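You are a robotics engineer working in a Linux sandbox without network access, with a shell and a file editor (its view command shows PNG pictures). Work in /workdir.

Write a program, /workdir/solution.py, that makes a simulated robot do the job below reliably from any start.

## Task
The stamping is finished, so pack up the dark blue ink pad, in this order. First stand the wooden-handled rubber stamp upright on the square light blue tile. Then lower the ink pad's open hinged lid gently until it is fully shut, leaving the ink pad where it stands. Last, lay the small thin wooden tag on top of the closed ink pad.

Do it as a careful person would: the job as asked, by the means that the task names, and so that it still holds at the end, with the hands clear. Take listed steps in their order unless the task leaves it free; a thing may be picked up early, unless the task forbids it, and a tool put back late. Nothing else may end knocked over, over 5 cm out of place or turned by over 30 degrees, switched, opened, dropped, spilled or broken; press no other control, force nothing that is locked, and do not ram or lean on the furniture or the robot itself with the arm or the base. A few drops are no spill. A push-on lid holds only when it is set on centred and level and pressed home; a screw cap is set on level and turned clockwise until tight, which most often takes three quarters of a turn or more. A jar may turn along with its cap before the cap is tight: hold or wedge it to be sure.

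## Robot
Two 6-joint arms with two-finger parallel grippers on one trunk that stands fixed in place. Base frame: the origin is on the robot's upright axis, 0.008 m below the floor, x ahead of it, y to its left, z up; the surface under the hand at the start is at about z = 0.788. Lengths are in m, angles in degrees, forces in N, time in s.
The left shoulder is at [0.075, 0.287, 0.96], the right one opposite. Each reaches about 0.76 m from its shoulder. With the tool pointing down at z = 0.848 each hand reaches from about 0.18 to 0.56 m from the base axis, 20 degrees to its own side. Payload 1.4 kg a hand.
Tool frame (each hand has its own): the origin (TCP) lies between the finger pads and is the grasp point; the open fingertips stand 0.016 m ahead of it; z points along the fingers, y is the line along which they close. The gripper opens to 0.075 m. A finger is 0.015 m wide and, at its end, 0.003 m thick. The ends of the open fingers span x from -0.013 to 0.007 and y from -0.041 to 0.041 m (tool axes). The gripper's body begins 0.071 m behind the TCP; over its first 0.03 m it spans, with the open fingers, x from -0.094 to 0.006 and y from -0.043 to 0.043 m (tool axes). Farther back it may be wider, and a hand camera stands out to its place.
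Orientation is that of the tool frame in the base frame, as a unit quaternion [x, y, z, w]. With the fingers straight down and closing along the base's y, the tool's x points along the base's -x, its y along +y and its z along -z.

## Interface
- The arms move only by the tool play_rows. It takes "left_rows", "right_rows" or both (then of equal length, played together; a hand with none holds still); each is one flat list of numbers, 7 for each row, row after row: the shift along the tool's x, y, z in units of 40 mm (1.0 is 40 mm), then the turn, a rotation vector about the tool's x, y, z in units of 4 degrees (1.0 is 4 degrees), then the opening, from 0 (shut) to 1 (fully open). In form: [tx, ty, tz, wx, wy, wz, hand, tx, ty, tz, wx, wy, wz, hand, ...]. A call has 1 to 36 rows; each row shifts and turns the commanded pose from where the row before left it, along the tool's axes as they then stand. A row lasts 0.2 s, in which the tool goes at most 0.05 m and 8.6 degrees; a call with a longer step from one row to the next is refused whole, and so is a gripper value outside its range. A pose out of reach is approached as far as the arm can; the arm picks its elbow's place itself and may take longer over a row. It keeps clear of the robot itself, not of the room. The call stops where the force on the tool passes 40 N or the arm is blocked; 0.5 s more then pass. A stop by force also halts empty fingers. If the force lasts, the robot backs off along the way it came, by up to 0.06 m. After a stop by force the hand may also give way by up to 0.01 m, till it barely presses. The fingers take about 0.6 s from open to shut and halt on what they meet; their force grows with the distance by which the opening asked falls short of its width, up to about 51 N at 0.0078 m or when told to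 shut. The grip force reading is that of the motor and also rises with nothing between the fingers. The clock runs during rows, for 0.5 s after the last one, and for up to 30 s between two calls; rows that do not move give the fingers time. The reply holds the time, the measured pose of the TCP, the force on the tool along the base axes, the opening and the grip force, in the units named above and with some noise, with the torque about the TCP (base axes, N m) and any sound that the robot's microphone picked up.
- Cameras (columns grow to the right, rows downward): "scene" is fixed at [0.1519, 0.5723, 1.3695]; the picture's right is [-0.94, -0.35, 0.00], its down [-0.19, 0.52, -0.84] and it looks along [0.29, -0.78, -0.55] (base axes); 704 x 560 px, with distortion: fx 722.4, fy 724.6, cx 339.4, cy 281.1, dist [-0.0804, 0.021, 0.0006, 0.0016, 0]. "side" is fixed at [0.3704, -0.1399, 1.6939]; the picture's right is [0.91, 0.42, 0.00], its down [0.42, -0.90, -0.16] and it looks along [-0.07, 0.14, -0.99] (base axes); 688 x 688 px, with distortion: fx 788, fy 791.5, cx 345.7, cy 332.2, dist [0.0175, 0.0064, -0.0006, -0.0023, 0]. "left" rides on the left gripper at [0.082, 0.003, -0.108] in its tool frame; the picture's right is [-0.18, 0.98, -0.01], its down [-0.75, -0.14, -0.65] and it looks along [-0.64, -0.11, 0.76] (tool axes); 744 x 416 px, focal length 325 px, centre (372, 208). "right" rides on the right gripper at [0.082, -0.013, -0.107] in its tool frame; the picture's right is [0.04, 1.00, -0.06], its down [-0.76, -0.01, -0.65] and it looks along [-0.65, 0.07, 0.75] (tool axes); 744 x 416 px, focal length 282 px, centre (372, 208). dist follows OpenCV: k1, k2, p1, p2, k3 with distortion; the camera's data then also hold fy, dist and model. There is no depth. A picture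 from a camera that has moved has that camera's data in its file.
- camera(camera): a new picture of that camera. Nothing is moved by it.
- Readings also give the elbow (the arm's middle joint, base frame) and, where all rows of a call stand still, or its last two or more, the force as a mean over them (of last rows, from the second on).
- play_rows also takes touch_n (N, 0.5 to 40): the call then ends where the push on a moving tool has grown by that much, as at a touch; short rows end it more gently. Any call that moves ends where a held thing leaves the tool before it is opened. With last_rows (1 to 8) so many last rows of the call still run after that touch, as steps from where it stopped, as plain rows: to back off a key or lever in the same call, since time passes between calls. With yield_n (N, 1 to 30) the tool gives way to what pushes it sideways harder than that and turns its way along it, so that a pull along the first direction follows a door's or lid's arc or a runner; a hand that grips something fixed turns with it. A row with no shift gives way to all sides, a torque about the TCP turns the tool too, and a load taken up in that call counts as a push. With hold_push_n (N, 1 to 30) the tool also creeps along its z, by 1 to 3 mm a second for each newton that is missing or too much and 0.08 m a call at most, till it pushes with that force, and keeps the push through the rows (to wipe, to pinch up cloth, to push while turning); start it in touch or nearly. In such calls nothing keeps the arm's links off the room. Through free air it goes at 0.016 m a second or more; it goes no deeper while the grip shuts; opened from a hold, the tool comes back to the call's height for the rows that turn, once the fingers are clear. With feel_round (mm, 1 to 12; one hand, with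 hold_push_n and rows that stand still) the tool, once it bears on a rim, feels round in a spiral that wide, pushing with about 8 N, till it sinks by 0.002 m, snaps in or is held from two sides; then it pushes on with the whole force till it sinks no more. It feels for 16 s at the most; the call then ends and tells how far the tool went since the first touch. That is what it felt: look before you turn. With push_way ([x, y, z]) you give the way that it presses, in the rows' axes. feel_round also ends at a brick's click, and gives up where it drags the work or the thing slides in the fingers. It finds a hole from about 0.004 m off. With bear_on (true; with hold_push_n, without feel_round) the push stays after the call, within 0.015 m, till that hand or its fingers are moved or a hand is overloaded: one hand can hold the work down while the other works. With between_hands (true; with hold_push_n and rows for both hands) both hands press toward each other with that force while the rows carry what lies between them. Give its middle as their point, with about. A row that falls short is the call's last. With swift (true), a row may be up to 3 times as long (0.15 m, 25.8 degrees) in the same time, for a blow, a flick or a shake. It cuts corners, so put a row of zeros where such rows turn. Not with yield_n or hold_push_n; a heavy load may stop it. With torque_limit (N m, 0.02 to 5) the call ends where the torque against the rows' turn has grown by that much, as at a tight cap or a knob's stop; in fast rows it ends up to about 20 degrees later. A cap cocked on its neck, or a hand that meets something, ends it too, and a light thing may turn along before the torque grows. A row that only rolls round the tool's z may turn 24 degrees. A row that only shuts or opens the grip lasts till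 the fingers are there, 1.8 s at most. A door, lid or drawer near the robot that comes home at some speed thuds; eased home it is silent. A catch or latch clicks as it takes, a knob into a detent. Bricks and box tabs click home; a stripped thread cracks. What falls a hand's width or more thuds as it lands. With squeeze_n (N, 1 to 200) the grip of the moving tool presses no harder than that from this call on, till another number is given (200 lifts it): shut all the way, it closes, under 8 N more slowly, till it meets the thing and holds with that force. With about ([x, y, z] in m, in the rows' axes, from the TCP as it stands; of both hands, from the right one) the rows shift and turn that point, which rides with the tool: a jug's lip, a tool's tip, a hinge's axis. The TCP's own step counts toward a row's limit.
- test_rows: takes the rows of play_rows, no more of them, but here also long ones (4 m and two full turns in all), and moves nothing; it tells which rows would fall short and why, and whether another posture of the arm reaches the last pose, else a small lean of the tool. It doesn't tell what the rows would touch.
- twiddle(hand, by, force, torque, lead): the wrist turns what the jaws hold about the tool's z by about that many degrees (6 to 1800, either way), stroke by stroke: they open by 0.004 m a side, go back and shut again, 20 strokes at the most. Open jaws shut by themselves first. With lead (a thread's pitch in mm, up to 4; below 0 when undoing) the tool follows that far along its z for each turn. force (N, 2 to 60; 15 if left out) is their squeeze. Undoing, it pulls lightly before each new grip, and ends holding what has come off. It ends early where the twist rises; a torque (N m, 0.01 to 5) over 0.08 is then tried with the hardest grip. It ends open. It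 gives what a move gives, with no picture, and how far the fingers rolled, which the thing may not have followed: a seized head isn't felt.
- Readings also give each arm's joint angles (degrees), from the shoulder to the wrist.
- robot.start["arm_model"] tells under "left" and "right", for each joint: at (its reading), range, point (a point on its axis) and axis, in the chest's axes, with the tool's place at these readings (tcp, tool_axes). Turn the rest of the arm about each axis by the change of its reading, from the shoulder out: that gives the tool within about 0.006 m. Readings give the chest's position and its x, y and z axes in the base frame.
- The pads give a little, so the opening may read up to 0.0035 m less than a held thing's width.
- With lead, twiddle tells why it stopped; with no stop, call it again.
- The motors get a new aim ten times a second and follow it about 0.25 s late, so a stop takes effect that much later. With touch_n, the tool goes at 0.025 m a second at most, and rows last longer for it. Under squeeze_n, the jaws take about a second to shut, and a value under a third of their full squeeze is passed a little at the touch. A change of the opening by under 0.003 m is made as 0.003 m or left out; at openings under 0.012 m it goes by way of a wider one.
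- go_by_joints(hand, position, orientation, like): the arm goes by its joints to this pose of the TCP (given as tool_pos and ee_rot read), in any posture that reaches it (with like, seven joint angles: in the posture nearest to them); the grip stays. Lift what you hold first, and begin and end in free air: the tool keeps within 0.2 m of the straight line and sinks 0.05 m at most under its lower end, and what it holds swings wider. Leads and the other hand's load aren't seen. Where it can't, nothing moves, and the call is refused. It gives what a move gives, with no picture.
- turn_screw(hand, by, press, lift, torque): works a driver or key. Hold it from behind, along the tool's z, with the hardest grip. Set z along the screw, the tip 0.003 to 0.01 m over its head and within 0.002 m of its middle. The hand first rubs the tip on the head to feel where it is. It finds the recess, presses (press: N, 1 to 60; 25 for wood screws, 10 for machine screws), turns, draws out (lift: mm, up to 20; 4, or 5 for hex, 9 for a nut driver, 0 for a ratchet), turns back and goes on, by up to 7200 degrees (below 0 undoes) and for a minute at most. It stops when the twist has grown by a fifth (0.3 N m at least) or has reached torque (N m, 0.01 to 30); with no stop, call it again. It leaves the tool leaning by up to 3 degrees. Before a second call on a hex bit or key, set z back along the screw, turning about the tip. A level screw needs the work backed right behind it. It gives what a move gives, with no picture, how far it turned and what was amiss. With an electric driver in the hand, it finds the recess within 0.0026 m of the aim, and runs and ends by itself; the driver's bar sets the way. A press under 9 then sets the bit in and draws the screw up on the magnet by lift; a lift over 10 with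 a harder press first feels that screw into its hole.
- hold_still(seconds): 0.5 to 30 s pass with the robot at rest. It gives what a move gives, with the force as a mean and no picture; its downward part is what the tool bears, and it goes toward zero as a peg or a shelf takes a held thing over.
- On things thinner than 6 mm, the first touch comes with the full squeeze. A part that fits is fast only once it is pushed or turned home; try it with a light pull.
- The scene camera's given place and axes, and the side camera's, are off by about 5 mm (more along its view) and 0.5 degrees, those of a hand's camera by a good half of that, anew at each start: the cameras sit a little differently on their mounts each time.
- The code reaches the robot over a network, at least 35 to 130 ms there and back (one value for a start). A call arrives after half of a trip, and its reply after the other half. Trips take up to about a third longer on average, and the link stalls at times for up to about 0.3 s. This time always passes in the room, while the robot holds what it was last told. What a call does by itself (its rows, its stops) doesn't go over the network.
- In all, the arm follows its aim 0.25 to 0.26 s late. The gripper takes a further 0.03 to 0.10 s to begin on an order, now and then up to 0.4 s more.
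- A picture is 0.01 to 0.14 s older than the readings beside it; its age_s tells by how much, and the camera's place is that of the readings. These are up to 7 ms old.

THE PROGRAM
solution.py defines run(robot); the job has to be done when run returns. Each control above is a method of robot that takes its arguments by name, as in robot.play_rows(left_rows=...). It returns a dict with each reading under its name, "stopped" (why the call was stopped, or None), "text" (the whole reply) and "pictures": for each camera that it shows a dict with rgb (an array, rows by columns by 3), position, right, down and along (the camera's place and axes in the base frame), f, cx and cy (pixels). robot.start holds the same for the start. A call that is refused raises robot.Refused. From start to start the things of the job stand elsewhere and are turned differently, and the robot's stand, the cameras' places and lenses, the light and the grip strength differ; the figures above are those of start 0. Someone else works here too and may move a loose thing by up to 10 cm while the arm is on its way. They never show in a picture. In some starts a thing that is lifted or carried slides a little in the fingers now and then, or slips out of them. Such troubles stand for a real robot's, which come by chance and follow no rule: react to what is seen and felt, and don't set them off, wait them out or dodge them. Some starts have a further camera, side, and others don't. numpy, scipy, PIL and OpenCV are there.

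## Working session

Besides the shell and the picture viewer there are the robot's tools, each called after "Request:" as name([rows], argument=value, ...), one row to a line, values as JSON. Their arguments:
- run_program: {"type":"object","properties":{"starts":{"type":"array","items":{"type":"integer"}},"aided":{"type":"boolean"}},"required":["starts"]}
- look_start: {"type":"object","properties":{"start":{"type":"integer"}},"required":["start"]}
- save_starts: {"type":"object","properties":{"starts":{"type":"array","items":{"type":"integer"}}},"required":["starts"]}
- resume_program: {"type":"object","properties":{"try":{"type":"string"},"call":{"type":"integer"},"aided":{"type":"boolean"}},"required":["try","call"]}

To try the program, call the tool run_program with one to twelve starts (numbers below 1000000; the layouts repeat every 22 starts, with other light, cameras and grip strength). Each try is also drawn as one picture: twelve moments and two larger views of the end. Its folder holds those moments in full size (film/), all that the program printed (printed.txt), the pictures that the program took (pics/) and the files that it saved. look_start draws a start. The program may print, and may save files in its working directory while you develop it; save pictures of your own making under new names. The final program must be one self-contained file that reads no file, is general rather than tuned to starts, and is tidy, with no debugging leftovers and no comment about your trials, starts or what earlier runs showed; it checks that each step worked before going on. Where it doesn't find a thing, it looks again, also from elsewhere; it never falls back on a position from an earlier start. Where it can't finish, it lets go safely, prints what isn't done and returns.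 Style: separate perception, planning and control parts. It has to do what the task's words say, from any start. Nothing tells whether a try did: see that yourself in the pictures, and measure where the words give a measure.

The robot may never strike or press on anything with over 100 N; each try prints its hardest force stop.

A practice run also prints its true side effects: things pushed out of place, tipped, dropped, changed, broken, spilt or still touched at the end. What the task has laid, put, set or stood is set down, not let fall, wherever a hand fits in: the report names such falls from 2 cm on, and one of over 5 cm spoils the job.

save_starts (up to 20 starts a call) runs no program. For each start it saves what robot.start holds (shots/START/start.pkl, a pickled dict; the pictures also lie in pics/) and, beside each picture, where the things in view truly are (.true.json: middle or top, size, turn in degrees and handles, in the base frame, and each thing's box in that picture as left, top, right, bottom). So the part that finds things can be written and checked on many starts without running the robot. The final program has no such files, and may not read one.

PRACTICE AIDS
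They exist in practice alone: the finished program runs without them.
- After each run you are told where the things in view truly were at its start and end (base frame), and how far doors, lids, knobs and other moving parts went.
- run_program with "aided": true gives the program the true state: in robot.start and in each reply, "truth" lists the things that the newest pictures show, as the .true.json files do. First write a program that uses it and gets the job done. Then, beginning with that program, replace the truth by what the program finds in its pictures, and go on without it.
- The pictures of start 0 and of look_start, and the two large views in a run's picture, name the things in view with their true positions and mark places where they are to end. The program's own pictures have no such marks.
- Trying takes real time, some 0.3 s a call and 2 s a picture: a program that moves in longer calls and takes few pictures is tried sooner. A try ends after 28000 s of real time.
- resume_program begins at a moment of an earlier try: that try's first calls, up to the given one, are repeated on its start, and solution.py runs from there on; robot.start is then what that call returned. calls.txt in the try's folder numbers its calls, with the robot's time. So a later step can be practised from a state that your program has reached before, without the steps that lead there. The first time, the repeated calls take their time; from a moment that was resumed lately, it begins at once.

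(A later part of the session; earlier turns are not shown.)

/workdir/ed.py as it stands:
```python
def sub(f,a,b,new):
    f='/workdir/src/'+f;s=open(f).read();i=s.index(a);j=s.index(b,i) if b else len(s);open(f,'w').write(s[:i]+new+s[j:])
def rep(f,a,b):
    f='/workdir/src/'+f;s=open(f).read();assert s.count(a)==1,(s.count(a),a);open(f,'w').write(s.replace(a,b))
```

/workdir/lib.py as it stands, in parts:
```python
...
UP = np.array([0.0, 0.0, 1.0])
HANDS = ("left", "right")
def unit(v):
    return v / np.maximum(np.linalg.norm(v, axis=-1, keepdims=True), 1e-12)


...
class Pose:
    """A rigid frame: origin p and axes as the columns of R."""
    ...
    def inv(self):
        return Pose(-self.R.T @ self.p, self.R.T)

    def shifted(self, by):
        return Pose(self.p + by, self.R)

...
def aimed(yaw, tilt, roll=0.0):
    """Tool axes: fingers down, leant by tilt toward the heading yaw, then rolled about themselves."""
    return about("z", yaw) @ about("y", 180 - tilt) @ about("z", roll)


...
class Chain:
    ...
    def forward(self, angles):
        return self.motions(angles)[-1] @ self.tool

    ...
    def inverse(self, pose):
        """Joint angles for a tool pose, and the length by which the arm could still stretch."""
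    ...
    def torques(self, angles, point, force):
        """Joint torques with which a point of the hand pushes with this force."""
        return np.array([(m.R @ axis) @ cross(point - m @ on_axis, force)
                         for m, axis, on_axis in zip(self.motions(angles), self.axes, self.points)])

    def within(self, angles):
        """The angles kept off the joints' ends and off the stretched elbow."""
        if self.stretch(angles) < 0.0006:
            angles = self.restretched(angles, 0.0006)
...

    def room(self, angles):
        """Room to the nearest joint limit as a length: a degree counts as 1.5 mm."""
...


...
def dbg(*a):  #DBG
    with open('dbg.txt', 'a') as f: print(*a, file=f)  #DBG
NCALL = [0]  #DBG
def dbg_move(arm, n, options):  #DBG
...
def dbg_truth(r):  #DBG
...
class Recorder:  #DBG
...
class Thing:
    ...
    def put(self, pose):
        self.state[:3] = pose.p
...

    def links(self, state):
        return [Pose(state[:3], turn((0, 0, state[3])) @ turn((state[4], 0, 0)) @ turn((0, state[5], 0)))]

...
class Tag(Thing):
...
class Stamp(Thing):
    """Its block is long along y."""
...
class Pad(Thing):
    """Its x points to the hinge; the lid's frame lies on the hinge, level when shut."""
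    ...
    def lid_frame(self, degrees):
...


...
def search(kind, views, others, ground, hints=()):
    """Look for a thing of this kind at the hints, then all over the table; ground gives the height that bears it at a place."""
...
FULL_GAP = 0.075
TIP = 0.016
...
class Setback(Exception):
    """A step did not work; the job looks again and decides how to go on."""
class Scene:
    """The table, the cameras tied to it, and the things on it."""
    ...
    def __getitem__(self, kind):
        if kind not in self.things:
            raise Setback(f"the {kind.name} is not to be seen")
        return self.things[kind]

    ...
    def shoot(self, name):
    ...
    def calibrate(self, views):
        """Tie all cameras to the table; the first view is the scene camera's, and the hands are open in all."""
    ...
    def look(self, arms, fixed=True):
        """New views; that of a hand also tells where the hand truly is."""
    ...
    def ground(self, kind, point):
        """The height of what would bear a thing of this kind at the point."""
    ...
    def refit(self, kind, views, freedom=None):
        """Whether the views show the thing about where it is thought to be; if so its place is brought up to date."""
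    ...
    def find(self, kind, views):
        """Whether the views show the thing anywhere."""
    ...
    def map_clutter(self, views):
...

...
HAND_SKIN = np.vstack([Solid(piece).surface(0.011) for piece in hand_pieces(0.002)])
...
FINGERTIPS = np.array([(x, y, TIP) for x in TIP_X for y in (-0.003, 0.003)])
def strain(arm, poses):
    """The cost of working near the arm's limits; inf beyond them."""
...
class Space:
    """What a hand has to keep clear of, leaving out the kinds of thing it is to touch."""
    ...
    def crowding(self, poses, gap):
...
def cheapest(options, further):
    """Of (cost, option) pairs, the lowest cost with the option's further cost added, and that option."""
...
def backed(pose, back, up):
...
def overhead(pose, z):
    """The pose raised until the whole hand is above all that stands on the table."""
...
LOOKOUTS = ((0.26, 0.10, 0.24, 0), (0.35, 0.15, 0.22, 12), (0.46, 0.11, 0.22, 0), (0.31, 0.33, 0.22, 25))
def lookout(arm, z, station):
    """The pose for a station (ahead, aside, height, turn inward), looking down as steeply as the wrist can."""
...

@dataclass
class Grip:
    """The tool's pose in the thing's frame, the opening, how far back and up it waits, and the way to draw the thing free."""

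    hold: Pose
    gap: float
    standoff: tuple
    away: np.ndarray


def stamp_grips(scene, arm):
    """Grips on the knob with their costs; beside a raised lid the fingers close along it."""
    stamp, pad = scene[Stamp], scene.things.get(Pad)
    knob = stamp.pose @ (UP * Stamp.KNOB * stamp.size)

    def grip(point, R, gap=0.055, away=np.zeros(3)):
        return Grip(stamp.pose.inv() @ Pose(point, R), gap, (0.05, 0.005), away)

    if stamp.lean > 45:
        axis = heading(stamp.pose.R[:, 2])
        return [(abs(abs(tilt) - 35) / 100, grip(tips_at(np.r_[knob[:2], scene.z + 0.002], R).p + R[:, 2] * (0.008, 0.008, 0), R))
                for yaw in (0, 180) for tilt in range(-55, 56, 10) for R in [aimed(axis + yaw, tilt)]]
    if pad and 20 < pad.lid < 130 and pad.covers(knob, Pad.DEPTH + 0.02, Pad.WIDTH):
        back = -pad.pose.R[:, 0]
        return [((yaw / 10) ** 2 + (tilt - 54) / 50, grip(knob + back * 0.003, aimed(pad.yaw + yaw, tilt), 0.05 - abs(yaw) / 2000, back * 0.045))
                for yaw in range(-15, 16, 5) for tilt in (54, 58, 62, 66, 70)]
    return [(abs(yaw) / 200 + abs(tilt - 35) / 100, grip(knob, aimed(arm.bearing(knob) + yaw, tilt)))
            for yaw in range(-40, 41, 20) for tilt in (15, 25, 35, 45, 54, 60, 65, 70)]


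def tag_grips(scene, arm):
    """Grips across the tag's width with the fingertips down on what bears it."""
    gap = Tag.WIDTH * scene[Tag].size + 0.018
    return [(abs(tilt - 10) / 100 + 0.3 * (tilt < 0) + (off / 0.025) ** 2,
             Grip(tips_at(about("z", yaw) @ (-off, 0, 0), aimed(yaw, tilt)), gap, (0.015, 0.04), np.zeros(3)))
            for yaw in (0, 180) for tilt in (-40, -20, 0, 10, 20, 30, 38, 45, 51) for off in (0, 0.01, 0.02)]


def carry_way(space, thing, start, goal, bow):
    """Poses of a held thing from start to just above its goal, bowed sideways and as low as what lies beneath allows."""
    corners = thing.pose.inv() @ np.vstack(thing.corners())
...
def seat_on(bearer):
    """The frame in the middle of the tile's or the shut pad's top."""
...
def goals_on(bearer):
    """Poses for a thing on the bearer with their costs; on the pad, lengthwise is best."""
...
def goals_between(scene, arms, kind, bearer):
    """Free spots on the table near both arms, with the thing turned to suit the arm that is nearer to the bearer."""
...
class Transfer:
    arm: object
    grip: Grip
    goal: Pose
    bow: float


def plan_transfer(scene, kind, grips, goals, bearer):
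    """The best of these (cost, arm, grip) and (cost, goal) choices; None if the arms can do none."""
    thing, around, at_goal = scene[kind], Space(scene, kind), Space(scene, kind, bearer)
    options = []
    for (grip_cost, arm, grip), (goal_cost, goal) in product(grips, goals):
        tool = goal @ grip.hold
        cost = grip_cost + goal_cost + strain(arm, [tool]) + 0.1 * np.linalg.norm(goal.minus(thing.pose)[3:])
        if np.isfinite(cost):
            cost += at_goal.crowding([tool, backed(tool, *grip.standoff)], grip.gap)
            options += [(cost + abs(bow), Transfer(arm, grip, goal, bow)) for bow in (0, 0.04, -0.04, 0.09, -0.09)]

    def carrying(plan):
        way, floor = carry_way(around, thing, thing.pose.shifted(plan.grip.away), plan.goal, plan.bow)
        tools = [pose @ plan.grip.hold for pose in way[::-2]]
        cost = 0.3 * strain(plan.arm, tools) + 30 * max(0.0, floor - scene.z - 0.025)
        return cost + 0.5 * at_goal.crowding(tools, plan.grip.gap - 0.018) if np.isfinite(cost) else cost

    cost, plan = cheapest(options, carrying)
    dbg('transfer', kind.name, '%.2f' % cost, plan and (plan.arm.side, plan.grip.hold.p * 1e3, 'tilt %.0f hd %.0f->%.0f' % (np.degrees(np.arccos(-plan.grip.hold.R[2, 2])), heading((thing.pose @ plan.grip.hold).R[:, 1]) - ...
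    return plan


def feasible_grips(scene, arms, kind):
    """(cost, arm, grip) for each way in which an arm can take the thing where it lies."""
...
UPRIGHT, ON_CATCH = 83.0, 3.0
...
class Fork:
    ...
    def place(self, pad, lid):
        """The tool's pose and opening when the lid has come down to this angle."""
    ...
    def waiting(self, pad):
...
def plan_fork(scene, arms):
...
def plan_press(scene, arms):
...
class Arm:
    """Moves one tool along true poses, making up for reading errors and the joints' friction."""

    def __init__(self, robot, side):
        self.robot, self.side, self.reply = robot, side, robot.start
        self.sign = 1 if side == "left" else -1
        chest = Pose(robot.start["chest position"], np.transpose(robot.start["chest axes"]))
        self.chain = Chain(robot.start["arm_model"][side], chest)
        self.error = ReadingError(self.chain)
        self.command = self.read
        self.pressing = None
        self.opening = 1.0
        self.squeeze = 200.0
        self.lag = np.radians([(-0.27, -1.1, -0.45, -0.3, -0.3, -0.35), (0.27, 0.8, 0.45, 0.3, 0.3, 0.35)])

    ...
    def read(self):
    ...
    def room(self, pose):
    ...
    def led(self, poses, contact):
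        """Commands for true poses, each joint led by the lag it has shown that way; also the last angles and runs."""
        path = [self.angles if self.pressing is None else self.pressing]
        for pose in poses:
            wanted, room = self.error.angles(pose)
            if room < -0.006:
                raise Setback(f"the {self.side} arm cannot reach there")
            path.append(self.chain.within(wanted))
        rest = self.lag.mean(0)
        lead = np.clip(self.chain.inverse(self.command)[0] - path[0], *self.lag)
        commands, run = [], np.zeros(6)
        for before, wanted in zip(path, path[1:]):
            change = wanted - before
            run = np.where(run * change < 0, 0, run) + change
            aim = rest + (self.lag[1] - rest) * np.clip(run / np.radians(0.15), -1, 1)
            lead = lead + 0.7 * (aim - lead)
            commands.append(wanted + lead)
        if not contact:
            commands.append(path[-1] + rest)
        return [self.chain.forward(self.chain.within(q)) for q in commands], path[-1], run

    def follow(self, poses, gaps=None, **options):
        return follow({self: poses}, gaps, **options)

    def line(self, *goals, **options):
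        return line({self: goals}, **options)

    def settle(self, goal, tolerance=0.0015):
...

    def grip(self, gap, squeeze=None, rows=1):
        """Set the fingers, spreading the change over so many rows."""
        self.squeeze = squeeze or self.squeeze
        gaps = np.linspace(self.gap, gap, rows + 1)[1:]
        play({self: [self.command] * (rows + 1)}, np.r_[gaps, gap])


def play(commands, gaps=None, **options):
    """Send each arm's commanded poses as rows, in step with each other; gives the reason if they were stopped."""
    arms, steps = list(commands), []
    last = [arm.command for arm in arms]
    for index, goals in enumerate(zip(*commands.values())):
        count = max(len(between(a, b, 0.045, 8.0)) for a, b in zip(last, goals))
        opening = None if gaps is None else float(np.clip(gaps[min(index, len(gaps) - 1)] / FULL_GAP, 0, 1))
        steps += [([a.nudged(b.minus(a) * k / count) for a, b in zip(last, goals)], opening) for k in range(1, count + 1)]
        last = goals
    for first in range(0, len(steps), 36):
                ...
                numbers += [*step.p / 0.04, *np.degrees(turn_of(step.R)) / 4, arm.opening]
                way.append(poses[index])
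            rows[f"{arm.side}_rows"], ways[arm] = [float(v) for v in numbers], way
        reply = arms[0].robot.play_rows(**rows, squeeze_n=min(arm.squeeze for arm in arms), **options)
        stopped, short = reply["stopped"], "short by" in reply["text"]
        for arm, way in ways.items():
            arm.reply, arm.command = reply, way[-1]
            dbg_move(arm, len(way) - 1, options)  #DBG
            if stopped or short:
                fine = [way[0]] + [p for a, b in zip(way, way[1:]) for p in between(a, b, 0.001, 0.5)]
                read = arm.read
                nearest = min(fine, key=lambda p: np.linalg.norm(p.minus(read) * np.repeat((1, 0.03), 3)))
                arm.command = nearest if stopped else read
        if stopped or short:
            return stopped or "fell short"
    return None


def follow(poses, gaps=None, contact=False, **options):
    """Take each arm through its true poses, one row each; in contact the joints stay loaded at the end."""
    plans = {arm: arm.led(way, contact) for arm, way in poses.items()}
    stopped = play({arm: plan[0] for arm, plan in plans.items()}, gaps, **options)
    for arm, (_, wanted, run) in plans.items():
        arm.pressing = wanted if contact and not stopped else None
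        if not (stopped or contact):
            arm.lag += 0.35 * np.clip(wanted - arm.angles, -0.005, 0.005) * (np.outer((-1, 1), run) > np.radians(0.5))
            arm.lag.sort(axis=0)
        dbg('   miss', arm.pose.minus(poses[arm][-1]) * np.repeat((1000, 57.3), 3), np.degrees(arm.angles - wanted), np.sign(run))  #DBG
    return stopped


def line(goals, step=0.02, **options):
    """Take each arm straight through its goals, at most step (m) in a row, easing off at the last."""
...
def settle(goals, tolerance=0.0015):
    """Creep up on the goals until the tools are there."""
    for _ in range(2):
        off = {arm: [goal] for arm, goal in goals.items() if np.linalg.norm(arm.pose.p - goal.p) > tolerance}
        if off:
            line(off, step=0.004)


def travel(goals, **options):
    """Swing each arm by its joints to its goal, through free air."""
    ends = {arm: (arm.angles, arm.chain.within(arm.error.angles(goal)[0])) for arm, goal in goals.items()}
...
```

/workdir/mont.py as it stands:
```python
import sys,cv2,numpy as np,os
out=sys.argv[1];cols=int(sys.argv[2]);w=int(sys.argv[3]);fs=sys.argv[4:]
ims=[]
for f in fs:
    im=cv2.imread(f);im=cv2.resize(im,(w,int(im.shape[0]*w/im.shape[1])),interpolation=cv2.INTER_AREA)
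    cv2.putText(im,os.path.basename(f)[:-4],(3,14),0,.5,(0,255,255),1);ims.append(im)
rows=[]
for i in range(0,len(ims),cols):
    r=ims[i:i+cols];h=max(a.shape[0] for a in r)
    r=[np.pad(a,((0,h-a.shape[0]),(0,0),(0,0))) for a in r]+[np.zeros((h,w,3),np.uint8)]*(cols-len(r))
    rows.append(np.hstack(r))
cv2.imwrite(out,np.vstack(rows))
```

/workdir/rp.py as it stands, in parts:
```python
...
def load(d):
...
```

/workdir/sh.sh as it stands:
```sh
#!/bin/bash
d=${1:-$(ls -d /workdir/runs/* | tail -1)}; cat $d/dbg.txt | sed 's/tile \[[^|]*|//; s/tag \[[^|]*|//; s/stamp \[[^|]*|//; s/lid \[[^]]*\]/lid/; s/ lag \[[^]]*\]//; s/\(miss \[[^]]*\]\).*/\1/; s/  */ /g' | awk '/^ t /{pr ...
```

```bash
cd /workdir && python3 - <<'E'
from ed import *
sub('p6_lid.py','@dataclass\nclass Clasp','@dataclass\nclass Fork','''@dataclass
class Clasp:
    """A shut hand bears on the pad's side: on the lid so far from the hinge or, with a radius below 0, on the base."""

    arm: object
    radius: float
    R: np.ndarray

    def inward(self, pad):
        return -self.arm.sign * pad.pose.R[:, 1]

    def wall(self, pad, lid):
        side = self.arm.sign * Pad.WIDTH / 2 * pad.size
        return pad.lid_frame(lid if self.radius > 0 else 180) @ (-self.radius, side, 0.0042)

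    def pose(self, pad, lid, clear=0.0):
        tips, inward = FINGERTIPS @ self.R.T, self.inward(pad)
        touching = tips[np.argmax(tips @ inward)]
        off_table = max(0.0, touching[2] - tips[:, 2].min() - 0.0033)
        return Pose(self.wall(pad, lid) - touching - inward * clear + UP * off_table, self.R)


def squeezing(clasps, pad, lid, depth):
    """Poses in which two clasping hands press straight toward each other."""
    return {mine.arm: mine.pose(pad, lid).shifted(unit(other.wall(pad, lid) - mine.wall(pad, lid)) * depth)
            for mine, other in (clasps, clasps[::-1])}


def best_clasp(space, pad, arm, radius):
    """The best clasp at this radius that touches with only a corner of the fingertips, and its cost."""
    bearing, options = arm.bearing(pad.pose @ (0.06, arm.sign * Pad.WIDTH / 2, 0)), []
    for yaw, tilt, roll in product((-10, 0, 10, 20, 30), (35, 43, 50, 55, 59, 62), (35, 50, 65)):
        clasp = Clasp(arm, radius, aimed(bearing - arm.sign * yaw, tilt, -arm.sign * roll))
        x, y, z = clasp.inward(pad) @ clasp.R
        pointed = min(x, abs(y), z - 0.17 * abs(y))
        overhang = (HAND_SKIN @ (x, y, z)).max()
        if pointed > 0.12 and overhang < 0.04:
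            cost = strain(arm, [clasp.pose(pad, pad.lid, -0.008)]) + 4 * max(0.0, 0.4 - pointed) + 40 * max(0.0, overhang - 0.025)
            options.append((cost, clasp))
    return cheapest(options, lambda c: space.crowding([c.pose(pad, lid, 0.005) for lid in (pad.lid, 130, UPRIGHT)], 0.0))


def plan_clasps(scene, arms):
    """Two clasps that face each other and raise a lid that lies flat."""
    pad, space = scene[Pad], Space(scene, Pad)
    choices = [[best_clasp(space, pad, arm, radius) for radius in (0.052, 0.042, 0.032, 0.022, -0.015)] for arm in arms]
    pairs = [(first_cost + second_cost + 0.07 / max(a.radius, b.radius) + 25 * abs(a.radius - b.radius), (a, b))
             for (first_cost, a), (second_cost, b) in product(*choices)
             if a and b and max(a.radius, b.radius) > 0 and abs(a.radius - b.radius) < 0.05]
    dbg('clasps', [['%.1f' % c[0] for c in h] for h in choices], pairs and [(c.radius, c.R[:, 2] * 100, c.R[:, 0] * 100, round(c.arm.room(c.pose(pad, pad.lid, -0.008)) * 1e3)) for c in min(pairs, key=lambda p: p[0])[1]])  #DBG
    if not pairs:
        raise Setback("the hands cannot reach the lid's sides")
    return min(pairs, key=lambda pair: pair[0])[1]


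''')
rep('p7_arm.py','''        if stopped or short:
            return stopped or "fell short"
    return None
''','''        if stopped or short:
            for arm in arms:
                arm.pressing = None
            raise Setback(f"a move was cut short: {stopped or 'out of reach'}")
''')
rep('p7_arm.py',", in step with each other; gives the reason if they were stopped.",", in step with each other.")
rep('p7_arm.py',"    stopped = play({arm: plan[0]","    play({arm: plan[0]")
rep('p7_arm.py',"wanted if contact and not stopped else None","wanted if contact else None")
rep('p7_arm.py',"if not (stopped or contact):","if not contact:")
rep('p7_arm.py',"    return stopped\n","")
s=open('src/p7_arm.py').read().replace('return follow(','follow(').replace('return line(','line(');open('src/p7_arm.py','w').write(s)
rep('p7_arm.py','''    def grip(self''','''    def travel(self, goal, **options):
        travel({self: goal}, **options)

    def bear_down(self, unloaded, first, last):
        """Raise or ease the fingertips' push (N) by leading the joints from their unloaded commands, so that it stays upright."""
        per_newton = self.chain.torques(self.angles, self.read @ (0, 0, TIP), -UP) / self.STIFFNESS
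        play({self: [self.chain.forward(self.chain.within(unloaded + per_newton * force)) for force in np.linspace(first, last, 5)[1:]]})

    def grip(self''')
rep('p7_arm.py','''    def __init__(self, robot, side):''','''    STIFFNESS = np.array([80, 80, 80, 10, 10, 10])

    def __init__(self, robot, side):''')
rep('p7_arm.py','''        if off:
            line(off, step=0.004)
''','''        if off:
            line(off, step=0.004)
    if max(np.linalg.norm(arm.pose.p - goal.p) for arm, goal in goals.items()) > 0.007:
        raise Setback("a hand did not get to its place")
''')
E
cat > src/p8_job.py <<'E'
# =============================================================================
# Control: the job
# =============================================================================


class Job:
    """Looks at the table, does the first step that is not done, and looks again."""

    ROUNDS = 16
    IN_HAND = (0.004, 0.004, 0.004, 0.15, 0.15, 0.15, 0, 0)

    def __init__(self, robot):
        self.robot = robot
        self.arms = [Arm(robot, side) for side in HANDS]
        self.scene = Scene(robot, self.arms)
        self.unseen = set(Scene.KINDS)
        self.latched = False

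    def run(self):
        for _ in range(self.ROUNDS):
            if self.attempt(self.survey):
                if not self.undone():
                    print("The stamp stands on the tile, the ink pad is shut and the tag lies on it.")
                    return
                self.attempt(self.undone()[0][1])
            self.attempt(self.withdraw)
        self.attempt(self.survey)
        for task, _ in self.undone():
            print(f"Not done: {task}.")

    def attempt(self, step):
        dbg('====', step.__name__)  #DBG
        try:
            step()
        except (Setback, self.robot.Refused) as trouble:
            print(f"Setback: {trouble}")
            dbg('SETBACK', trouble)  #DBG
            return False
        return True

    def undone(self):
        shut = Pad not in self.unseen and self.latched and self.scene[Pad].lid < 6
        steps = (("stand the stamp on the tile", self.stand_stamp, self.rests_on(Stamp, Tile, 0.016)),
                 ("shut the ink pad", self.shut_lid, shut),
                 ("lay the tag on the ink pad", self.lay_tag, self.rests_on(Tag, Pad, 0.016)))
        return [(task, step) for task, step, done in steps if not done]

    def rests_on(self, kind, bearer, tolerance):
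        if self.unseen & {kind, bearer}:
            return False
        thing = self.scene[kind]
        return thing.lean < 10 and np.linalg.norm(thing.foot - seat_on(self.scene[bearer]).p) < tolerance

    def need(self, *kinds):
        for kind in self.unseen.intersection(kinds):
            raise Setback(f"the {kind.name} is not to be seen")

    # ----- looking and getting about

    def survey(self):
        """Find all things, from more and more places until none is missing; the first time from all places."""
        scene, views = self.scene, []
        for station in LOOKOUTS:
            travel({arm: lookout(arm, scene.z, station) for arm in self.arms}, gaps=[FULL_GAP])
            dbg_truth(self.arms[0].reply)  #DBG
            fixed = station in (LOOKOUTS[0], LOOKOUTS[-1])
            if scene.references:
                views += scene.look(self.arms, fixed)
            else:
                views += [scene.shoot(name) for name in (HANDS if views else (*scene.fixed, *HANDS))]
                if station != LOOKOUTS[-1]:
                    continue
                scene.calibrate(views)
                views = scene.references
            self.unseen = {kind for kind in Scene.KINDS if not scene.find(kind, views)}
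            if station == LOOKOUTS[-1]:
                scene.map_clutter(views)
            if not self.unseen:
                return

    def approach(self, waiting, gap):
        """Bring hands down from above to where they wait; a hand without work stands aside."""
        z = self.scene.z
        idle = {arm: lookout(arm, z, LOOKOUTS[-1]) for arm in self.arms if arm not in waiting}
        if idle:
            travel(idle)
        travel({arm: overhead(pose, z) for arm, pose in waiting.items()}, gaps=[gap])
        self.scene.look(waiting, fixed=False)
        travel({arm: pose.shifted(UP * 0.03) for arm, pose in waiting.items()})
        views = self.scene.look(waiting, fixed=False)
        line({arm: [pose] for arm, pose in waiting.items()}, step=0.01)
        return views + self.scene.look(waiting)

    def recheck(self, kind, views):
        """The thing as the views show it, provided it has stayed in its place."""
        before = self.scene[kind]
        if not self.scene.refit(kind, views) or np.linalg.norm(self.scene[kind].foot - before.foot) > 0.008:
            raise Setback(f"the {kind.name} is no longer where it was")
        return self.scene[kind]

    def withdraw(self):
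        """Draw low hands back and lift them clear."""
        for arm in self.arms:
            arm.pressing, arm.squeeze = None, 200.0
            if arm.pose.p[2] < self.scene.z + 0.12:
                arm.travel(backed(arm.pose, 0.025, 0.025))
                arm.travel(overhead(arm.pose, self.scene.z))

    # ----- the stamp and the tag

    def stand_stamp(self):
        self.transfer(Stamp, Tile, 2 * Stamp.KNOB_RADIUS, 0.0)

    def lay_tag(self):
        self.transfer(Tag, Pad, Tag.WIDTH, 0.004)

    def transfer(self, kind, bearer, width, bearing_down):
        """Move a thing onto its bearer or, where one grip cannot do that, to a spot from which it can."""
        self.need(kind, bearer)
        scene = self.scene
        grips = feasible_grips(scene, self.arms, kind)
        plan = plan_transfer(scene, kind, grips, goals_on(scene[bearer]), bearer)
        plan = plan or plan_transfer(scene, kind, grips, goals_between(scene, self.arms, kind, scene[bearer]), None)
        if plan is None:
            raise Setback(f"no hand can take the {kind.name}")
        self.pick_up(kind, plan, width, bearing_down)
        try:
            self.carry(kind, plan, width)
        finally:
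            self.set_down(kind, plan, width)

    def pick_up(self, kind, plan, width, bearing_down):
        arm, grip, scene = plan.arm, plan.grip, self.scene
        thing = self.recheck(kind, self.approach({arm: backed(scene[kind].pose @ grip.hold, *grip.standoff)}, grip.gap))
        tool = thing.pose @ grip.hold
        near = backed(tool, *np.multiply(grip.standoff, 0.25))
        arm.line(near, step=0.008)
        arm.settle(near)
        thing = self.recheck(kind, scene.look([arm]))
        tool = thing.pose @ grip.hold
        arm.line(tool, tool.shifted(-UP * bearing_down), step=0.003, contact=bearing_down > 0)
        if not bearing_down:
            arm.settle(tool)
        dbg_truth(arm.reply)  #DBG
        arm.grip(width + 0.004, rows=2)
        arm.grip(0.0, squeeze=15.0)
        dbg_truth(arm.reply)  #DBG
        grip.hold = thing.pose.inv() @ arm.pose if not bearing_down else grip.hold

    def holds(self, arm, width):
        return abs(arm.gap - width + 0.001) < 0.006

    def carry(self, kind, plan, width):
        """Bring the held thing to just above its goal, following the bearer if that is moved."""
        arm, grip, scene = plan.arm, plan.grip, self.scene
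        tool = scene[kind].pose @ grip.hold
        if self.holds(arm, width):
            arm.line(tool.shifted(grip.away * 0.2 + UP * 0.005), tool.shifted(grip.away + UP * 0.011), step=0.004)
        for _ in range(5):
            if not self.holds(arm, width):
                raise Setback(f"the {kind.name} is not in the hand")
            way, _ = carry_way(Space(scene, kind), scene[kind], arm.pose @ grip.hold.inv(), plan.goal, plan.bow)
            arm.follow([pose @ grip.hold for pose in way])
            dbg_truth(arm.reply)  #DBG
            views = scene.look(self.arms)
            scene[kind].put(arm.pose @ grip.hold.inv())
            if scene.refit(kind, views, self.IN_HAND):
                grip.hold = scene[kind].pose.inv() @ arm.pose
            if plan.bearer is None:
                return
            if not scene.find(plan.bearer, views):
                raise Setback(f"the {plan.bearer.name} is no longer to be seen")
            seat = seat_on(scene[plan.bearer]).p
            if np.linalg.norm(seat - plan.goal.p) < 0.008:
                plan.goal = Pose(seat, plan.goal.R)
                return
            grip.away = np.zeros(3)
            anew = plan_transfer(scene, kind, [(0.0, arm, grip)], goals_on(scene[plan.bearer]), plan.bearer)
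            if anew is None:
                break
            plan.goal, plan.bow = anew.goal, anew.bow
        raise Setback(f"the {plan.bearer.name} has been moved")

    def set_down(self, kind, plan, width):
        """Lower what the hand holds onto its goal, or else onto what lies beneath it, and let go."""
        arm, grip, scene = plan.arm, plan.grip, self.scene
        if self.holds(arm, width):
            here, goal = arm.pose @ grip.hold.inv(), plan.goal
            if np.linalg.norm((here.p - goal.p)[:2]) > 0.025:
                goal = Pose((*here.p[:2], scene.ground(kind, here.p)), here.R)
            tool = goal @ grip.hold
            arm.line(tool.shifted(UP * 0.008), step=0.004)
            arm.line(tool.shifted(-UP * 0.003), step=0.002, contact=True)
            dbg_truth(arm.reply)  #DBG
            scene[kind].put(goal)
            arm.grip(width + 0.016, rows=4)
            dbg_truth(arm.reply)  #DBG
            arm.line(backed(tool, *grip.standoff), step=0.006)

    # ----- the lid

    def shut_lid(self):
        self.need(Pad)
        self.latched = False
        lid = self.scene[Pad].lid
        if lid > 115:
            self.raise_lid()
        elif lid > 12:
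            self.lower_lid()
        else:
            self.press_lid()

    def raise_lid(self):
        """Take the flat lid between both hands and swing it up to where it stands by itself."""
        scene = self.scene
        pad, clasps = scene[Pad], plan_clasps(scene, self.arms)
        pad = self.recheck(Pad, self.approach({c.arm: c.pose(pad, pad.lid, 0.012).shifted(UP * 0.02) for c in clasps}, 0.0))
        beside = {c.arm: c.pose(pad, pad.lid, 0.005) for c in clasps}
        line({arm: [pose] for arm, pose in beside.items()}, step=0.004)
        settle(beside)
        line({arm: [pose] for arm, pose in squeezing(clasps, pad, pad.lid, 0.008).items()}, step=0.003, contact=True)
        dbg_truth(self.arms[0].reply)  #DBG
        trim = {arm: np.zeros(3) for arm in self.arms}
        for angles in np.linspace(pad.lid, UPRIGHT, 41)[1:].reshape(-1, 4):
            follow({arm: [squeezing(clasps, pad, lid, 0.008)[arm].shifted(trim[arm]) for lid in angles] for arm in self.arms}, contact=True)
            across = unit(clasps[0].wall(pad, angles[-1]) - clasps[1].wall(pad, angles[-1]))
            for c in clasps:
                miss = c.pose(pad, angles[-1]).p - c.arm.pose.p
                trim[c.arm] = np.clip(trim[c.arm] + 0.6 * (miss - across * (miss @ across)), -0.008, 0.008)
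                dbg('trim', angles[-1].round(), trim[c.arm] * 1e3, miss * 1e3)  #DBG
            dbg_truth(self.arms[0].reply)  #DBG
        line({c.arm: [c.pose(pad, UPRIGHT, 0.012).shifted(trim[c.arm] / 2)] for c in clasps}, step=0.003)
        dbg_truth(self.arms[0].reply)  #DBG
        pad.lid = UPRIGHT

    def lower_lid(self):
        """Tip the standing lid over and bear it down on a finger until it lies on its catch."""
        scene = self.scene
        pad, fork = scene[Pad], plan_fork(scene, self.arms)
        arm = fork.arm
        pad = self.recheck(Pad, self.approach({arm: fork.waiting(pad)}, fork.place(pad, pad.lid)[1]))
        arm.line(fork.place(pad, pad.lid)[0], step=0.008)
        dbg_truth(arm.reply)  #DBG
        stages = [pad.lid] + [lid for lid in (70, 58, 35, 20, 10, ON_CATCH) if lid < pad.lid]
        for first, last in zip(stages, stages[1:]):
            if last in (70, 35, 10):
                scene.look([arm], fixed=False)
            poses, gaps = zip(*[fork.place(pad, lid) for lid in np.linspace(first, last, 9)[1:]])
            arm.follow(poses, gaps, contact=True)
            dbg(last); dbg_truth(arm.reply)  #DBG
        back = -pad.pose.R[:, 0]
        arm.line(poses[-1].shifted(back * 0.006), step=0.001)
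        dbg_truth(arm.reply)  #DBG
        arm.line(poses[-1].shifted(back * 0.02 + UP * 0.008), step=0.004)
        pad.lid = ON_CATCH

    def press_lid(self):
        """Press the lid home, harder by small steps until its catch takes."""
        scene = self.scene
        press = plan_press(scene, self.arms)
        arm = press.arm
        pad = self.recheck(Pad, self.approach({arm: backed(press.pose(scene[Pad]), 0.02, 0.02)}, 0.0))
        touch = press.pose(pad)
        arm.line(touch.shifted(UP * 0.006), touch.shifted(-UP * 0.002), step=0.003, contact=True)
        unloaded, force = arm.chain.inverse(arm.command)[0], 0.0
        for harder in (2, 4, 6, 8, 11, 14, 17, 21, 25, 29, 33):
            if "click" in arm.reply["text"]:
                break
            arm.bear_down(unloaded, force, harder)
            dbg(harder); dbg_truth(arm.reply)  #DBG
            force = harder
        clicked = "click" in arm.reply["text"]
        arm.bear_down(unloaded, force, 0.0)
        arm.line(touch.shifted(UP * 0.006), backed(touch, 0.03, 0.02), step=0.005)
        dbg_truth(arm.reply)  #DBG
        pad.lid = 0.0 if clicked else pad.lid
        self.latched = self.recheck(Pad, scene.look([arm])).lid < (2.8 if clicked else 1.5)


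def run(robot):
    robot = Recorder(robot, DROP)  #DBG
    Job(robot).run()
E
python3 - <<'E'
from ed import *
rep('p2_shapes.py','''    def links(self, state):
        base =''','''    @lid.setter
    def lid(self, degrees):
        self.state[self.LID] = np.radians(degrees)

    def links(self, state):
        base =''')
rep('p5_plan.py','    bow: float\n','    bow: float\n    bearer: type\n')
rep('p5_plan.py','Transfer(arm, grip, goal, bow)','Transfer(arm, grip, goal, bow, bearer)')
rep('p0c_dbg.py','NCALL = [0]  #DBG','NCALL = [0]; DROP = ("side",)  #DBG')
E
cat > b.sh <<'E'
#!/bin/bash
cd /workdir; python3 build.py; cp lib.py solution.py; python3 -c "import lib"
E
cat > s2.py <<'E'
import sys,re,glob
# condensed log: s2.py run [level] [step filter]
d=sorted(glob.glob('/workdir/runs/*'+sys.argv[1]))[-1];lev=int(sys.argv[2]) if sys.argv[2:] else 0;flt=sys.argv[3] if sys.argv[3:] else ''
last={};on=not flt;out=[]
for l in open(d+'/dbg.txt'):
    l=re.sub(r'\s+',' ',l.replace('array','').replace('np.float64','')).strip().replace('[ ','[').replace(', ',' ').replace('([','[').replace('])',']').replace("'",'')
    if l.startswith('===='):
        on=flt in l
        if on and 'withdraw' not in l: out.append('\n'+l)
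    elif not on: continue
    elif l.startswith('TRUE'):
        ch=[p.strip() for p in l[4:].split('|') if p.strip() and last.get(p.split()[0])!=p.strip()]
        for p in ch: last[p.split()[0]]=p
        if ch and lev>0: out.append('{'+re.sub(r'lid \[.*?\]','lid',' '.join(ch)).replace('[0.','[.').replace(' 0.',' .')+'}')
    elif l.startswith('t '):
        if lev>1: out.append('\n'+re.sub(r' lag \[.*?\]','',l))
        elif re.search('heard|short|stop',l): out.append('<'+l.split()[2]+' '+l.split('gap')[1]+'>')
    elif l.startswith('miss'):
        if lev>1: out.append(l[:l.index(']')+1])
    elif l.startswith('look'):
        if lev>1: out.append(l)
        elif 'False' in l: out.append('NOREG')
        elif lev>0 and max(abs(float(x)) for x in l[l.index('[')+1:-1].split()[:3])>2.5: out.append('look['+' '.join(l[l.index('[')+1:-1].split()[:3])+']')
    elif lev>0 or re.match('SETB|transfer|fork|clasps|press|refit.*None|search.*None',l): out.append(l)
print(d.split('/')[-1],' '.join(out))
E
chmod +x b.sh; ./b.sh; python3 t11.py 4 7 10 18 21 | grep clasps
```

```text
   clasps [['4.9', '4.2', '3.3', '2.2', '0.3'], ['0.0', '0.0', '0.0', '0.0', '0.0']] [(-0.015, ([ 69.6, -43.3, -57.4]), ([-68.4, -64.2, -34.6]), 79), (0.032, ([ 60.9, 54.8, -57.4]), ([-78.6, 51.1, -34.6]), 93)]
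   clasps [['4.6', '2.7', '1.0', '0.2', '0.0'], ['0.1', '0.1', '0.1', '0.3', '1.4']] [(0.022, ([ 67.5, -46.4, -57.4]), ([-71.3, -61. , -34.6]), 95), (0.052, ([ 48.2, 66.3, -57.4]), ([-87.6, 33.7, -34.6]), 44)]
   clasps [['8.4', '7.9', '6.3', '4.8', '0.7'], ['0.6', '0.6', '0.7', '0.9', '0.7']] [(-0.015, ([ 66.2, -48.3, -57.4]), ([-74.9, -40.1, -52.7]), 88), (0.032, ([ 45.6, 34.8, -81.9]), ([-82.6, 51. , -24.2]), 108)]
   clasps [['3.2', '2.3', '1.2', '0.7', '0.0'], ['0.0', '0.0', '0.1', '0.1', '0.1']] [(0.022, ([ 76.6, -28.9, -57.4]), ([-61.5, -58.7, -52.7]), 83), (0.052, ([ 57.8, 58. , -57.4]), ([-81.3, 46.8, -34.6]), 93)]
   clasps [['inf', '6.1', '3.5', '2.2', '0.2'], ['inf', 'inf', 'inf', 'inf', '6.9']] [(0.022, ([ 76.9, -37.9, -51.5]), ([-59.6, -71.6, -36.2]), 14), (-0.015, ([ 74.2, 47.9, -46.9]), ([-65.8, 65.4, -37.3]), 24)]
```

Request:
run_program(starts=[9], aided=true)

```text
start 9: the program ran to its end; ended at 235 s after 140 calls; force stops 0; side effects: none; picture: runs/014_start9/film.png
truly, at the start (base frame, m): rubber stamp middle [0.508, -0.085, 0.838], turned -88.0 degrees; drip tile middle [0.404, -0.205, 0.793], turned 66.0 degrees; ink pad lid middle [0.523, -0.085, 0.834], turned to 90.7 degrees (shut 0.0, open 180.0); wooden tag middle [0.342, 0.122, 0.791], turned 91.0 degrees; ink pad middle [0.481, -0.087, 0.797], turned -88.0 degrees; wide blue brush middle [0.514, 0.411, 0.796], turned -78.0 degrees; thin red brush middle [0.56, 0.357, 0.793], turned -80.0 degrees; button middle [0.524, -0.283, 0.792], turned -41.0 degrees; button middle [0.534, -0.314, 0.792], turned 6.0 degrees; button middle [0.562, -0.238, 0.792], turned -38.0 degrees; button middle [0.587, -0.337, 0.792], turned 26.0 degrees; button middle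 [0.581, -0.364, 0.792], turned 140.0 degrees; red paint pot middle [0.665, 0.224, 0.812], turned -28.0 degrees; sponge middle [0.562, 0.567, 0.806]; brush water glass middle [0.656, 0.451, 0.836], turned -88.0 degrees; crayon middle [0.538, -0.455, 0.794], turned -61.0 degrees
truly, at the end (base frame, m): rubber stamp middle [0.401, -0.206, 0.83], turned -81.0 degrees; drip tile middle [0.404, -0.205, 0.793], turned 66.0 degrees; ink pad lid middle [0.482, -0.087, 0.803], turned to 0.0 degrees (shut 0.0, open 180.0); wooden tag middle [0.497, -0.084, 0.807], turned 92.0 degrees; ink pad middle [0.482, -0.087, 0.797], turned -88.0 degrees; button middle [0.524, -0.283, 0.792], turned -41.0 degrees; button middle [0.562, -0.238, 0.792], turned -38.0 degrees; button middle [0.534, -0.314, 0.792], turned 6.0 degrees; tall jute-wrapped can middle [0.646, 0.039, 0.845], turned -83.0 degrees
truly, parts that move: ink pad lid turns from 0 (shut) to 180 (open) degrees: 90.7 at the start, -0 to 91.5 on the way, 0 at the end; loaded hot glue stick slides from 0 (shut) to 46 (open) mm: 0 at the start, 0 to 0 on the way, 0 at the end
Setback: the tag is no longer where it was
The stamp stands on the tile, the ink pad is shut and the tag lies on it.
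```

```bash
cd /workdir && python3 s2.py start9 1
```

```text
014_start9 
==== survey {stamp [.508 -0.085 .838] (-88.0 0) tile [.404 -0.205 .793] (66.0 0) lid 90.7 tag [.342 .122 .791] (91.0 0) pad [.481 -0.087 .797] (-88.0 0)} calibrated 0.7890428112274354 [left right left right left right left right] search ink pad ([480.3 -87.3 789. ] [2.2 0.  0.  91.1] s0.86 c0.73 size 0.999) search tile ([403.6 -206.  789. ] [66. 0. 0. 0.] s0.86 c0.84 size 0.962) search stamp ([506.9 -86.5 802.7] [2.5 0.  0.  0. ] s0.97 c0.69 size 1.003) search tag ([342.  120.7 789. ] [91. 0. 0. 0.] s1.00 c0.79 size 0.996) 
==== stand_stamp transfer stamp 0.01 (right [-3.  0.  55.7] tilt 54 hd 2->6 [403.6 -206.  794.6] 0 room 90 33) look[-3.6 -2.3 -1.] refit stamp ([0.  0.  0.  0.  0.  -0.7] s0.86 c0.84 lid 0.0) refit stamp ([0.1 0.1 0.  0.  0.  1. ] s0.77 c0.71 lid 0.0) {stamp [.507 -0.085 .838] (-88.0 0) lid 91.0} {stamp [.508 -0.086 .838] (-88.0 0) lid 91.5} {stamp [.404 -0.204 .838] (-84.0 2)} refit stamp ([1.6 1.9 -1.1 2.1 -9.7 -2. ] s0.80 c0.64 lid 0.0) refit tile ([-1.2 0.3 0.  0.  0.  0.4] s0.88 c0.58 lid 0.0) {stamp [.409 -0.205 .832] (-81.0 13)} {stamp [.401 -0.206 .83] (-81.0 0)} 
==== survey refit ink pad ([0.4 -0.4 0.  0.  0.  0.1] s0.97 c0.82 lid 91.0) refit tile ([0.8 -0.4 0.  0.  0.  0.7] s0.89 c0.69 lid 0.0) refit stamp ([-1.8 -1.1 0.  0.  0.  3. ] s0.99 c0.66 lid 0.0) refit tag ([0.3 0.  0.  0.  0.  0.1] s1.00 c0.77 lid 0.0) 
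==== shut_lid fork 0.40 (right 20 62 -90 10 0) refit ink pad ([-0.4 -0.2 0.  0.  0.  -0.1] s0.97 c0.77 lid 91.2) 70 {lid 72.6} 58 {lid 54.6} 35 {lid 35.0} 20 {lid 18.5} 10 {lid 10.1} 3.0 {lid 9.6} {lid 3.7} 
==== survey refit ink pad ([0.1 0.4 0.  0.  0.  0.1] s0.96 c0.82 lid 4.5) refit tile ([-0. -0. 0. 0. 0. -0.] s0.89 c0.70 lid 0.0) refit stamp ([0. -0. 0. 0. 0. -0.] s0.99 c0.66 lid 0.0) refit tag ([0. 0. 0. 0. 0. -0.] s1.00 c0.76 lid 0.0) 
==== shut_lid press 0.10 (right [7.8 3.9 -99.6] [-45.1 89.2 0. ] 0) refit ink pad ([0.  -0.2 0.  0.  0.  0. ] s0.97 c0.81 lid 4.4) 2 {lid 2.4} 4 {lid 2.3} <#81  0.0 heard: click> 6 {lid -0.0} {lid .0} refit ink pad ([0.1 0.1 0.  0.  0.  -0. ] s0.92 c0.71 lid 0.6) 
==== survey refit ink pad ([0.2 0.2 0.  0.  0.  0.1] s0.95 c0.83 lid 0.9) refit tile ([-0.  0.2 0.  0.  0.  0.4] s0.89 c0.70 lid 0.0) refit stamp ([-0.  -0.1 0.  0.  0.  0. ] s0.97 c0.65 lid 0.0) refit tag ([-0.1 0.  0.  0.  0.  -0.1] s1.00 c0.76 lid 0.0) 
==== lay_tag transfer tag 0.10 (right [1.1 0.  17.4] tilt 20 hd -269->-268 [480.7 -87.5 804.8] 0 room 52 53) look[0.8 -1. -3.1] refit tag ([-0.7 -0.2 0.  0.  0.  0.1] s1.00 c0.87 lid 0.0) refit tag None SETBACK the tag is no longer where it was 
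==== survey {lid -0.0 tag [.397 .102 .791] (88.0 0) pad [.482 -0.087 .797] (-88.0 0)} refit ink pad ([0.5 0.  0.  0.  0.  -0. ] s0.92 c0.83 lid 1.1) refit tile ([-0.4 0.2 0.  0.  0.  -0.5] s0.88 c0.69 lid 0.0) refit stamp ([-0. 0. 0. 0. 0. -0.] s0.98 c0.65 lid 0.0) refit tag None search tag ([395.6 100.8 789. ] [88.4 0.  0.  0. ] s0.99 c0.86 size 1.000) 
==== lay_tag transfer tag 0.11 (right [1.1 0.  17.4] tilt 20 hd 88->-268 [481.2 -87.5 804.7] 0 room 35 53) refit tag ([0.  -0.5 0.  0.  0.  -0.5] s1.00 c0.88 lid 0.0) refit tag ([-0.  -0.3 0.  0.  0.  -0.1] s1.00 c0.80 lid 0.0) {lid .0} {lid -0.0 tag [.398 .102 .792] (88.0 0)} {tag [.479 -0.085 .817] (92.0 1)} refit tag ([0.1 1.  -1.3 0.3 -0.2 -0.2] s1.00 c0.75 lid 0.0) refit ink pad ([0.3 -0.1 0.  0.  0.  -0. ] s0.84 c0.65 lid 0.8) {lid .0 tag [.483 -0.085 .807] (93.0 0)} {tag [.485 -0.085 .807] (92.0 0)} 
==== survey {tag [.496 -0.084 .807] (92.0 0)} refit ink pad ([0.1 0.1 0.  0.  0.  -0. ] s0.89 c0.72 lid 0.9) refit tile ([0.1 -0.  0.  0.  0.  0.2] s0.87 c0.68 lid 0.0) refit stamp ([0. 0. 0. 0. 0. -0.] s0.98 c0.66 lid 0.0) refit tag ([13.7 2.3 0.  0.  0.  0.2] s0.99 c0.60 lid 0.0)
```

```bash
cd /workdir && python3 s2.py start9 2 lay_tag | tail -12; python3 s2.py start9 2 stand | tail -9; grep -n camera runs/014_start9/calls.txt | sed -n 10,22p | cut -c1-60 | tr '\n' ' '; ls runs/014_start9/pics/*.png | sed -n 14,24p | xargs -n1 basename | tr '\n' ' '
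```

```text
t 197.9 #116 r 7 [394.7 95.2 858.3] F [-2.7 -2.8 -0.9] gap 67.9 miss [-0.9 -1.6 -2.2 -0.3 0.2 -0.1] look right (262 239 0.09) True [-0.2 0.3 0.1 0. 0. 0. ] refit tag ([0.  -0.5 0.  0.  0.  -0.5] s1.00 c0.88 lid 0.0) 
t 201.1 #119 r 8 [396.7 100.3 822.5] F [1.8 2.4 0.6] gap 67.9 miss [1. 0.2 2.5 0.2 -0.3 0.1] 
t 202.5 #120 r 4 [395.5 100.1 820.7] F [4.2 4.3 0.3] gap 67.9 miss [-0.1 -0. 0.7 -0.2 0.1 -0. ] look right (255 248 0.11) True [1.8 -1.3 0.3 0. 0. -0.1] refit tag ([-0.  -0.3 0.  0.  0.  -0.1] s1.00 c0.80 lid 0.0) 
t 205.7 #123 r 9 [397.2 100.1 807.6] F [0.3 -0.3 2.6] gap 67.9 miss [1.5 -1. 5.2 0.1 -0.1 -0. ] {stamp [.401 -0.206 .83] (-81.0 0) tile [.404 -0.205 .793] (66.0 0) lid .0 tag [.397 .102 .791] (88.0 0) pad [.482 -0.087 .797] (-88.0 0)} 
t 207.0 #124 r 3 [395.6 100.7 807.2] F [3. 1.8 4.4] gap 54.2 
t 208.4 #125 r 2 [395.3 100.9 807.2] F [2.4 3.3 4.3] gap 49.1 {lid -0.0 tag [.398 .102 .792] (88.0 0)} 
t 210.6 #126 r 8 [395.9 98.7 813.3] F [1.7 1.8 -0.8] gap 49.1 miss [0.2 -2.5 -4.1 -0.1 0.5 -0.2] 
t 214.8 #127 r 18 [479. -86. 831.3] F [6.4 3.2 0.3] gap 49.1 miss [-2.2 0.4 -2.2 -0. 0.5 0.2] {tag [.479 -0.085 .817] (92.0 1)} look left (250 238 0.09) True [-0.1 -0.5 0.4 -0.1 -0. -0.1] look right (275 268 0.09) True [-0.4 -0.1 2. 0.1 0.1 -0. ] refit tag ([0.1 1.  -1.3 0.3 -0.2 -0.2] s1.00 c0.75 lid 0.0) refit ink pad ([0.3 -0.1 0.  0.  0.  -0. ] s0.84 c0.65 lid 0.8) 
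t 218.6 #131 r 4 [481.6 -87. 832.7] F [-4.5 -2.1 -1.2] gap 49.1 miss [0.2 0.3 1.2 0. -0.1 0.3] 
t 221.0 #132 r 9 [481.9 -87.3 822.7] F [-2.7 -0.8 1.7] gap 49.1 miss [0.5 0. 2.3 0.1 -0. -0.2] {lid .0 tag [.483 -0.085 .807] (93.0 0)} 
t 222.7 #133 r 5 [483.5 -86.6 823.3] F [-3.5 -1.2 1.2] gap 65.9 {tag [.485 -0.085 .807] (92.0 0)} 
t 225.9 #134 r 13 [481. -92.6 875. ] F [6.6 2.5 0.1] gap 65.9 miss [-0.6 -0.1 -2.6 -0.1 0.3 0.2]
t 36.6 #26 r 4 [503.8 -85.9 858.5] F [1.8 2.3 0. ] gap 49.9 miss [-0.3 0.6 0.1 0.2 0. -0.1] {stamp [.507 -0.085 .838] (-88.0 0) tile [.404 -0.205 .793] (66.0 0) lid 91.0 tag [.342 .122 .791] (91.0 0) pad [.481 -0.087 .797] (-88.0 0)} 
t 38.0 #27 r 3 [503.5 -85.4 858.6] F [0.5 -0.4 -0.8] gap 30.8 
t 39.3 #28 r 2 [503.8 -86.2 858.6] F [0.3 -1. -0.4] gap 25.4 {stamp [.508 -0.086 .838] (-88.0 0) lid 91.5} 
t 43.1 #29 r 16 [456. -90. 866.4] F [-0.6 -1.1 -0.8] gap 25.4 miss [-2.9 -2.1 -3.2 -0.5 0.6 -0. ] 
t 46.1 #30 r 12 [399.1 -205.8 857.4] F [-3.3 -1.3 0.6] gap 25.4 miss [-1.3 0.2 -0.1 -0.1 0.1 -0.3] {stamp [.404 -0.204 .838] (-84.0 2)} look left (273 255 0.08) True [-0. 0.2 -0.1 0.1 0.1 0. ] look right (195 181 0.1) True [0.7 -0.1 1.2 0.2 -0.1 -0. ] refit stamp ([1.6 1.9 -1.1 2.1 -9.7 -2. ] s0.80 c0.64 lid 0.0) refit tile ([-1.2 0.3 0.  0.  0.  0.4] s0.88 c0.58 lid 0.0) 
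t 50.9 #34 r 9 [405.5 -206.2 857.6] F [0.7 0.4 -0.9] gap 25.4 miss [-1.8 -0.8 -2. -0.2 0.3 0. ] 
t 52.8 #35 r 7 [409.8 -204.8 851.9] F [-1.2 -0.6 4. ] gap 25.4 miss [2.6 0.7 3.3 0.2 -1. 0. ] {stamp [.409 -0.205 .832] (-81.0 13)} 
t 54.4 #36 r 5 [407.2 -204.8 847.3] F [0. 0. 1.1] gap 42.1 {stamp [.401 -0.206 .83] (-81.0 0)} 
t 57.6 #37 r 13 [372.3 -208. 893.7] F [-0.5 -0.7 1. ] gap 42.1 miss [-0.3 1.3 1.2 0.2 -0.2 -0. ]
16:16 24.4 s camera 18:18 26.5 s camera 20:20 29.1 s camera 21:21 29.1 s camera 23:23 32.2 s camera 24:24 32.3 s camera 31:31 46.1 s camera 32:32 46.2 s camera 33:33 47.8 s camera 41:41 63.4 s camera 42:42 63.5 s camera 43:43 65.0 s camera 46:46 74.6 s camera 018_right.png 021_right.png 023_scene.png 024_right.png 026_scene.png 027_right.png 036_scene.png 037_left.png 038_right.png 048_scene.png 049_left.png 
```

```bash
cd /workdir && cat > tr.py <<'E'
import sys,pickle,glob
d=sorted(glob.glob('/workdir/runs/*'+sys.argv[1]))[-1];f=open(d+'/log.pkl','rb');a,b=map(int,sys.argv[2:4])
for i in range(b+1):
    try: n,r=pickle.load(f)
    except EOFError: break
    if i>=a: print(i,n,r.get('t'),list(r['pictures']),[(t['centre'],t.get('yaw',t.get('now')),t.get('tilt')) for t in r.get('truth',[]) if any(t['name'].endswith(k) for k in sys.argv[4:])])
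E
python3 tr.py start9 131 140 tag;python3 tr.py start9 29 35 stamp; cd runs/014_start9; ls pics/*.png | tail -6; python3 ../../mont.py ../../v/a.png 3 600 pics/036_scene.png pics/037_left.png pics/038_right.png $(ls pics/*.png | tail -4 | head -3)
```

```text
131 play_rows 218.6 [] [([0.482, -0.085, 0.817], 93.0, 0)]
132 play_rows 221.0 [] [([0.483, -0.085, 0.807], 93.0, 0)]
133 play_rows 222.7 [] [([0.485, -0.085, 0.807], 92.0, 0)]
134 play_rows 225.9 [] [([0.49, -0.084, 0.807], 92.0, 0)]
135 play_rows 227.4 [] [([0.491, -0.084, 0.807], 92.0, 0)]
136 play_rows 228.9 [] [([0.493, -0.084, 0.807], 92.0, 0)]
137 play_rows 233.7 [] [([0.496, -0.084, 0.807], 92.0, 0)]
138 camera None ['scene'] [([0.496, -0.084, 0.807], 92.0, 0)]
139 camera None ['left'] [([0.496, -0.084, 0.807], 92.0, 0)]
140 camera None ['right'] [([0.497, -0.084, 0.807], 92.0, 0)]
29 play_rows 43.1 [] [([0.46, -0.09, 0.846], -88.0, 0)]
30 play_rows 46.1 [] [([0.404, -0.204, 0.838], -84.0, 2)]
31 camera None ['scene'] [([0.404, -0.204, 0.838], -83.0, 4)]
32 camera None ['left'] [([0.404, -0.204, 0.838], -83.0, 4)]
33 camera None ['right'] [([0.404, -0.204, 0.838], -83.0, 4)]
34 play_rows 50.9 [] [([0.406, -0.205, 0.836], -81.0, 7)]
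35 play_rows 52.8 [] [([0.409, -0.205, 0.832], -81.0, 13)]
pics/149_scene.png
pics/150_left.png
pics/151_right.png
pics/160_scene.png
pics/161_left.png
pics/162_right.png
```

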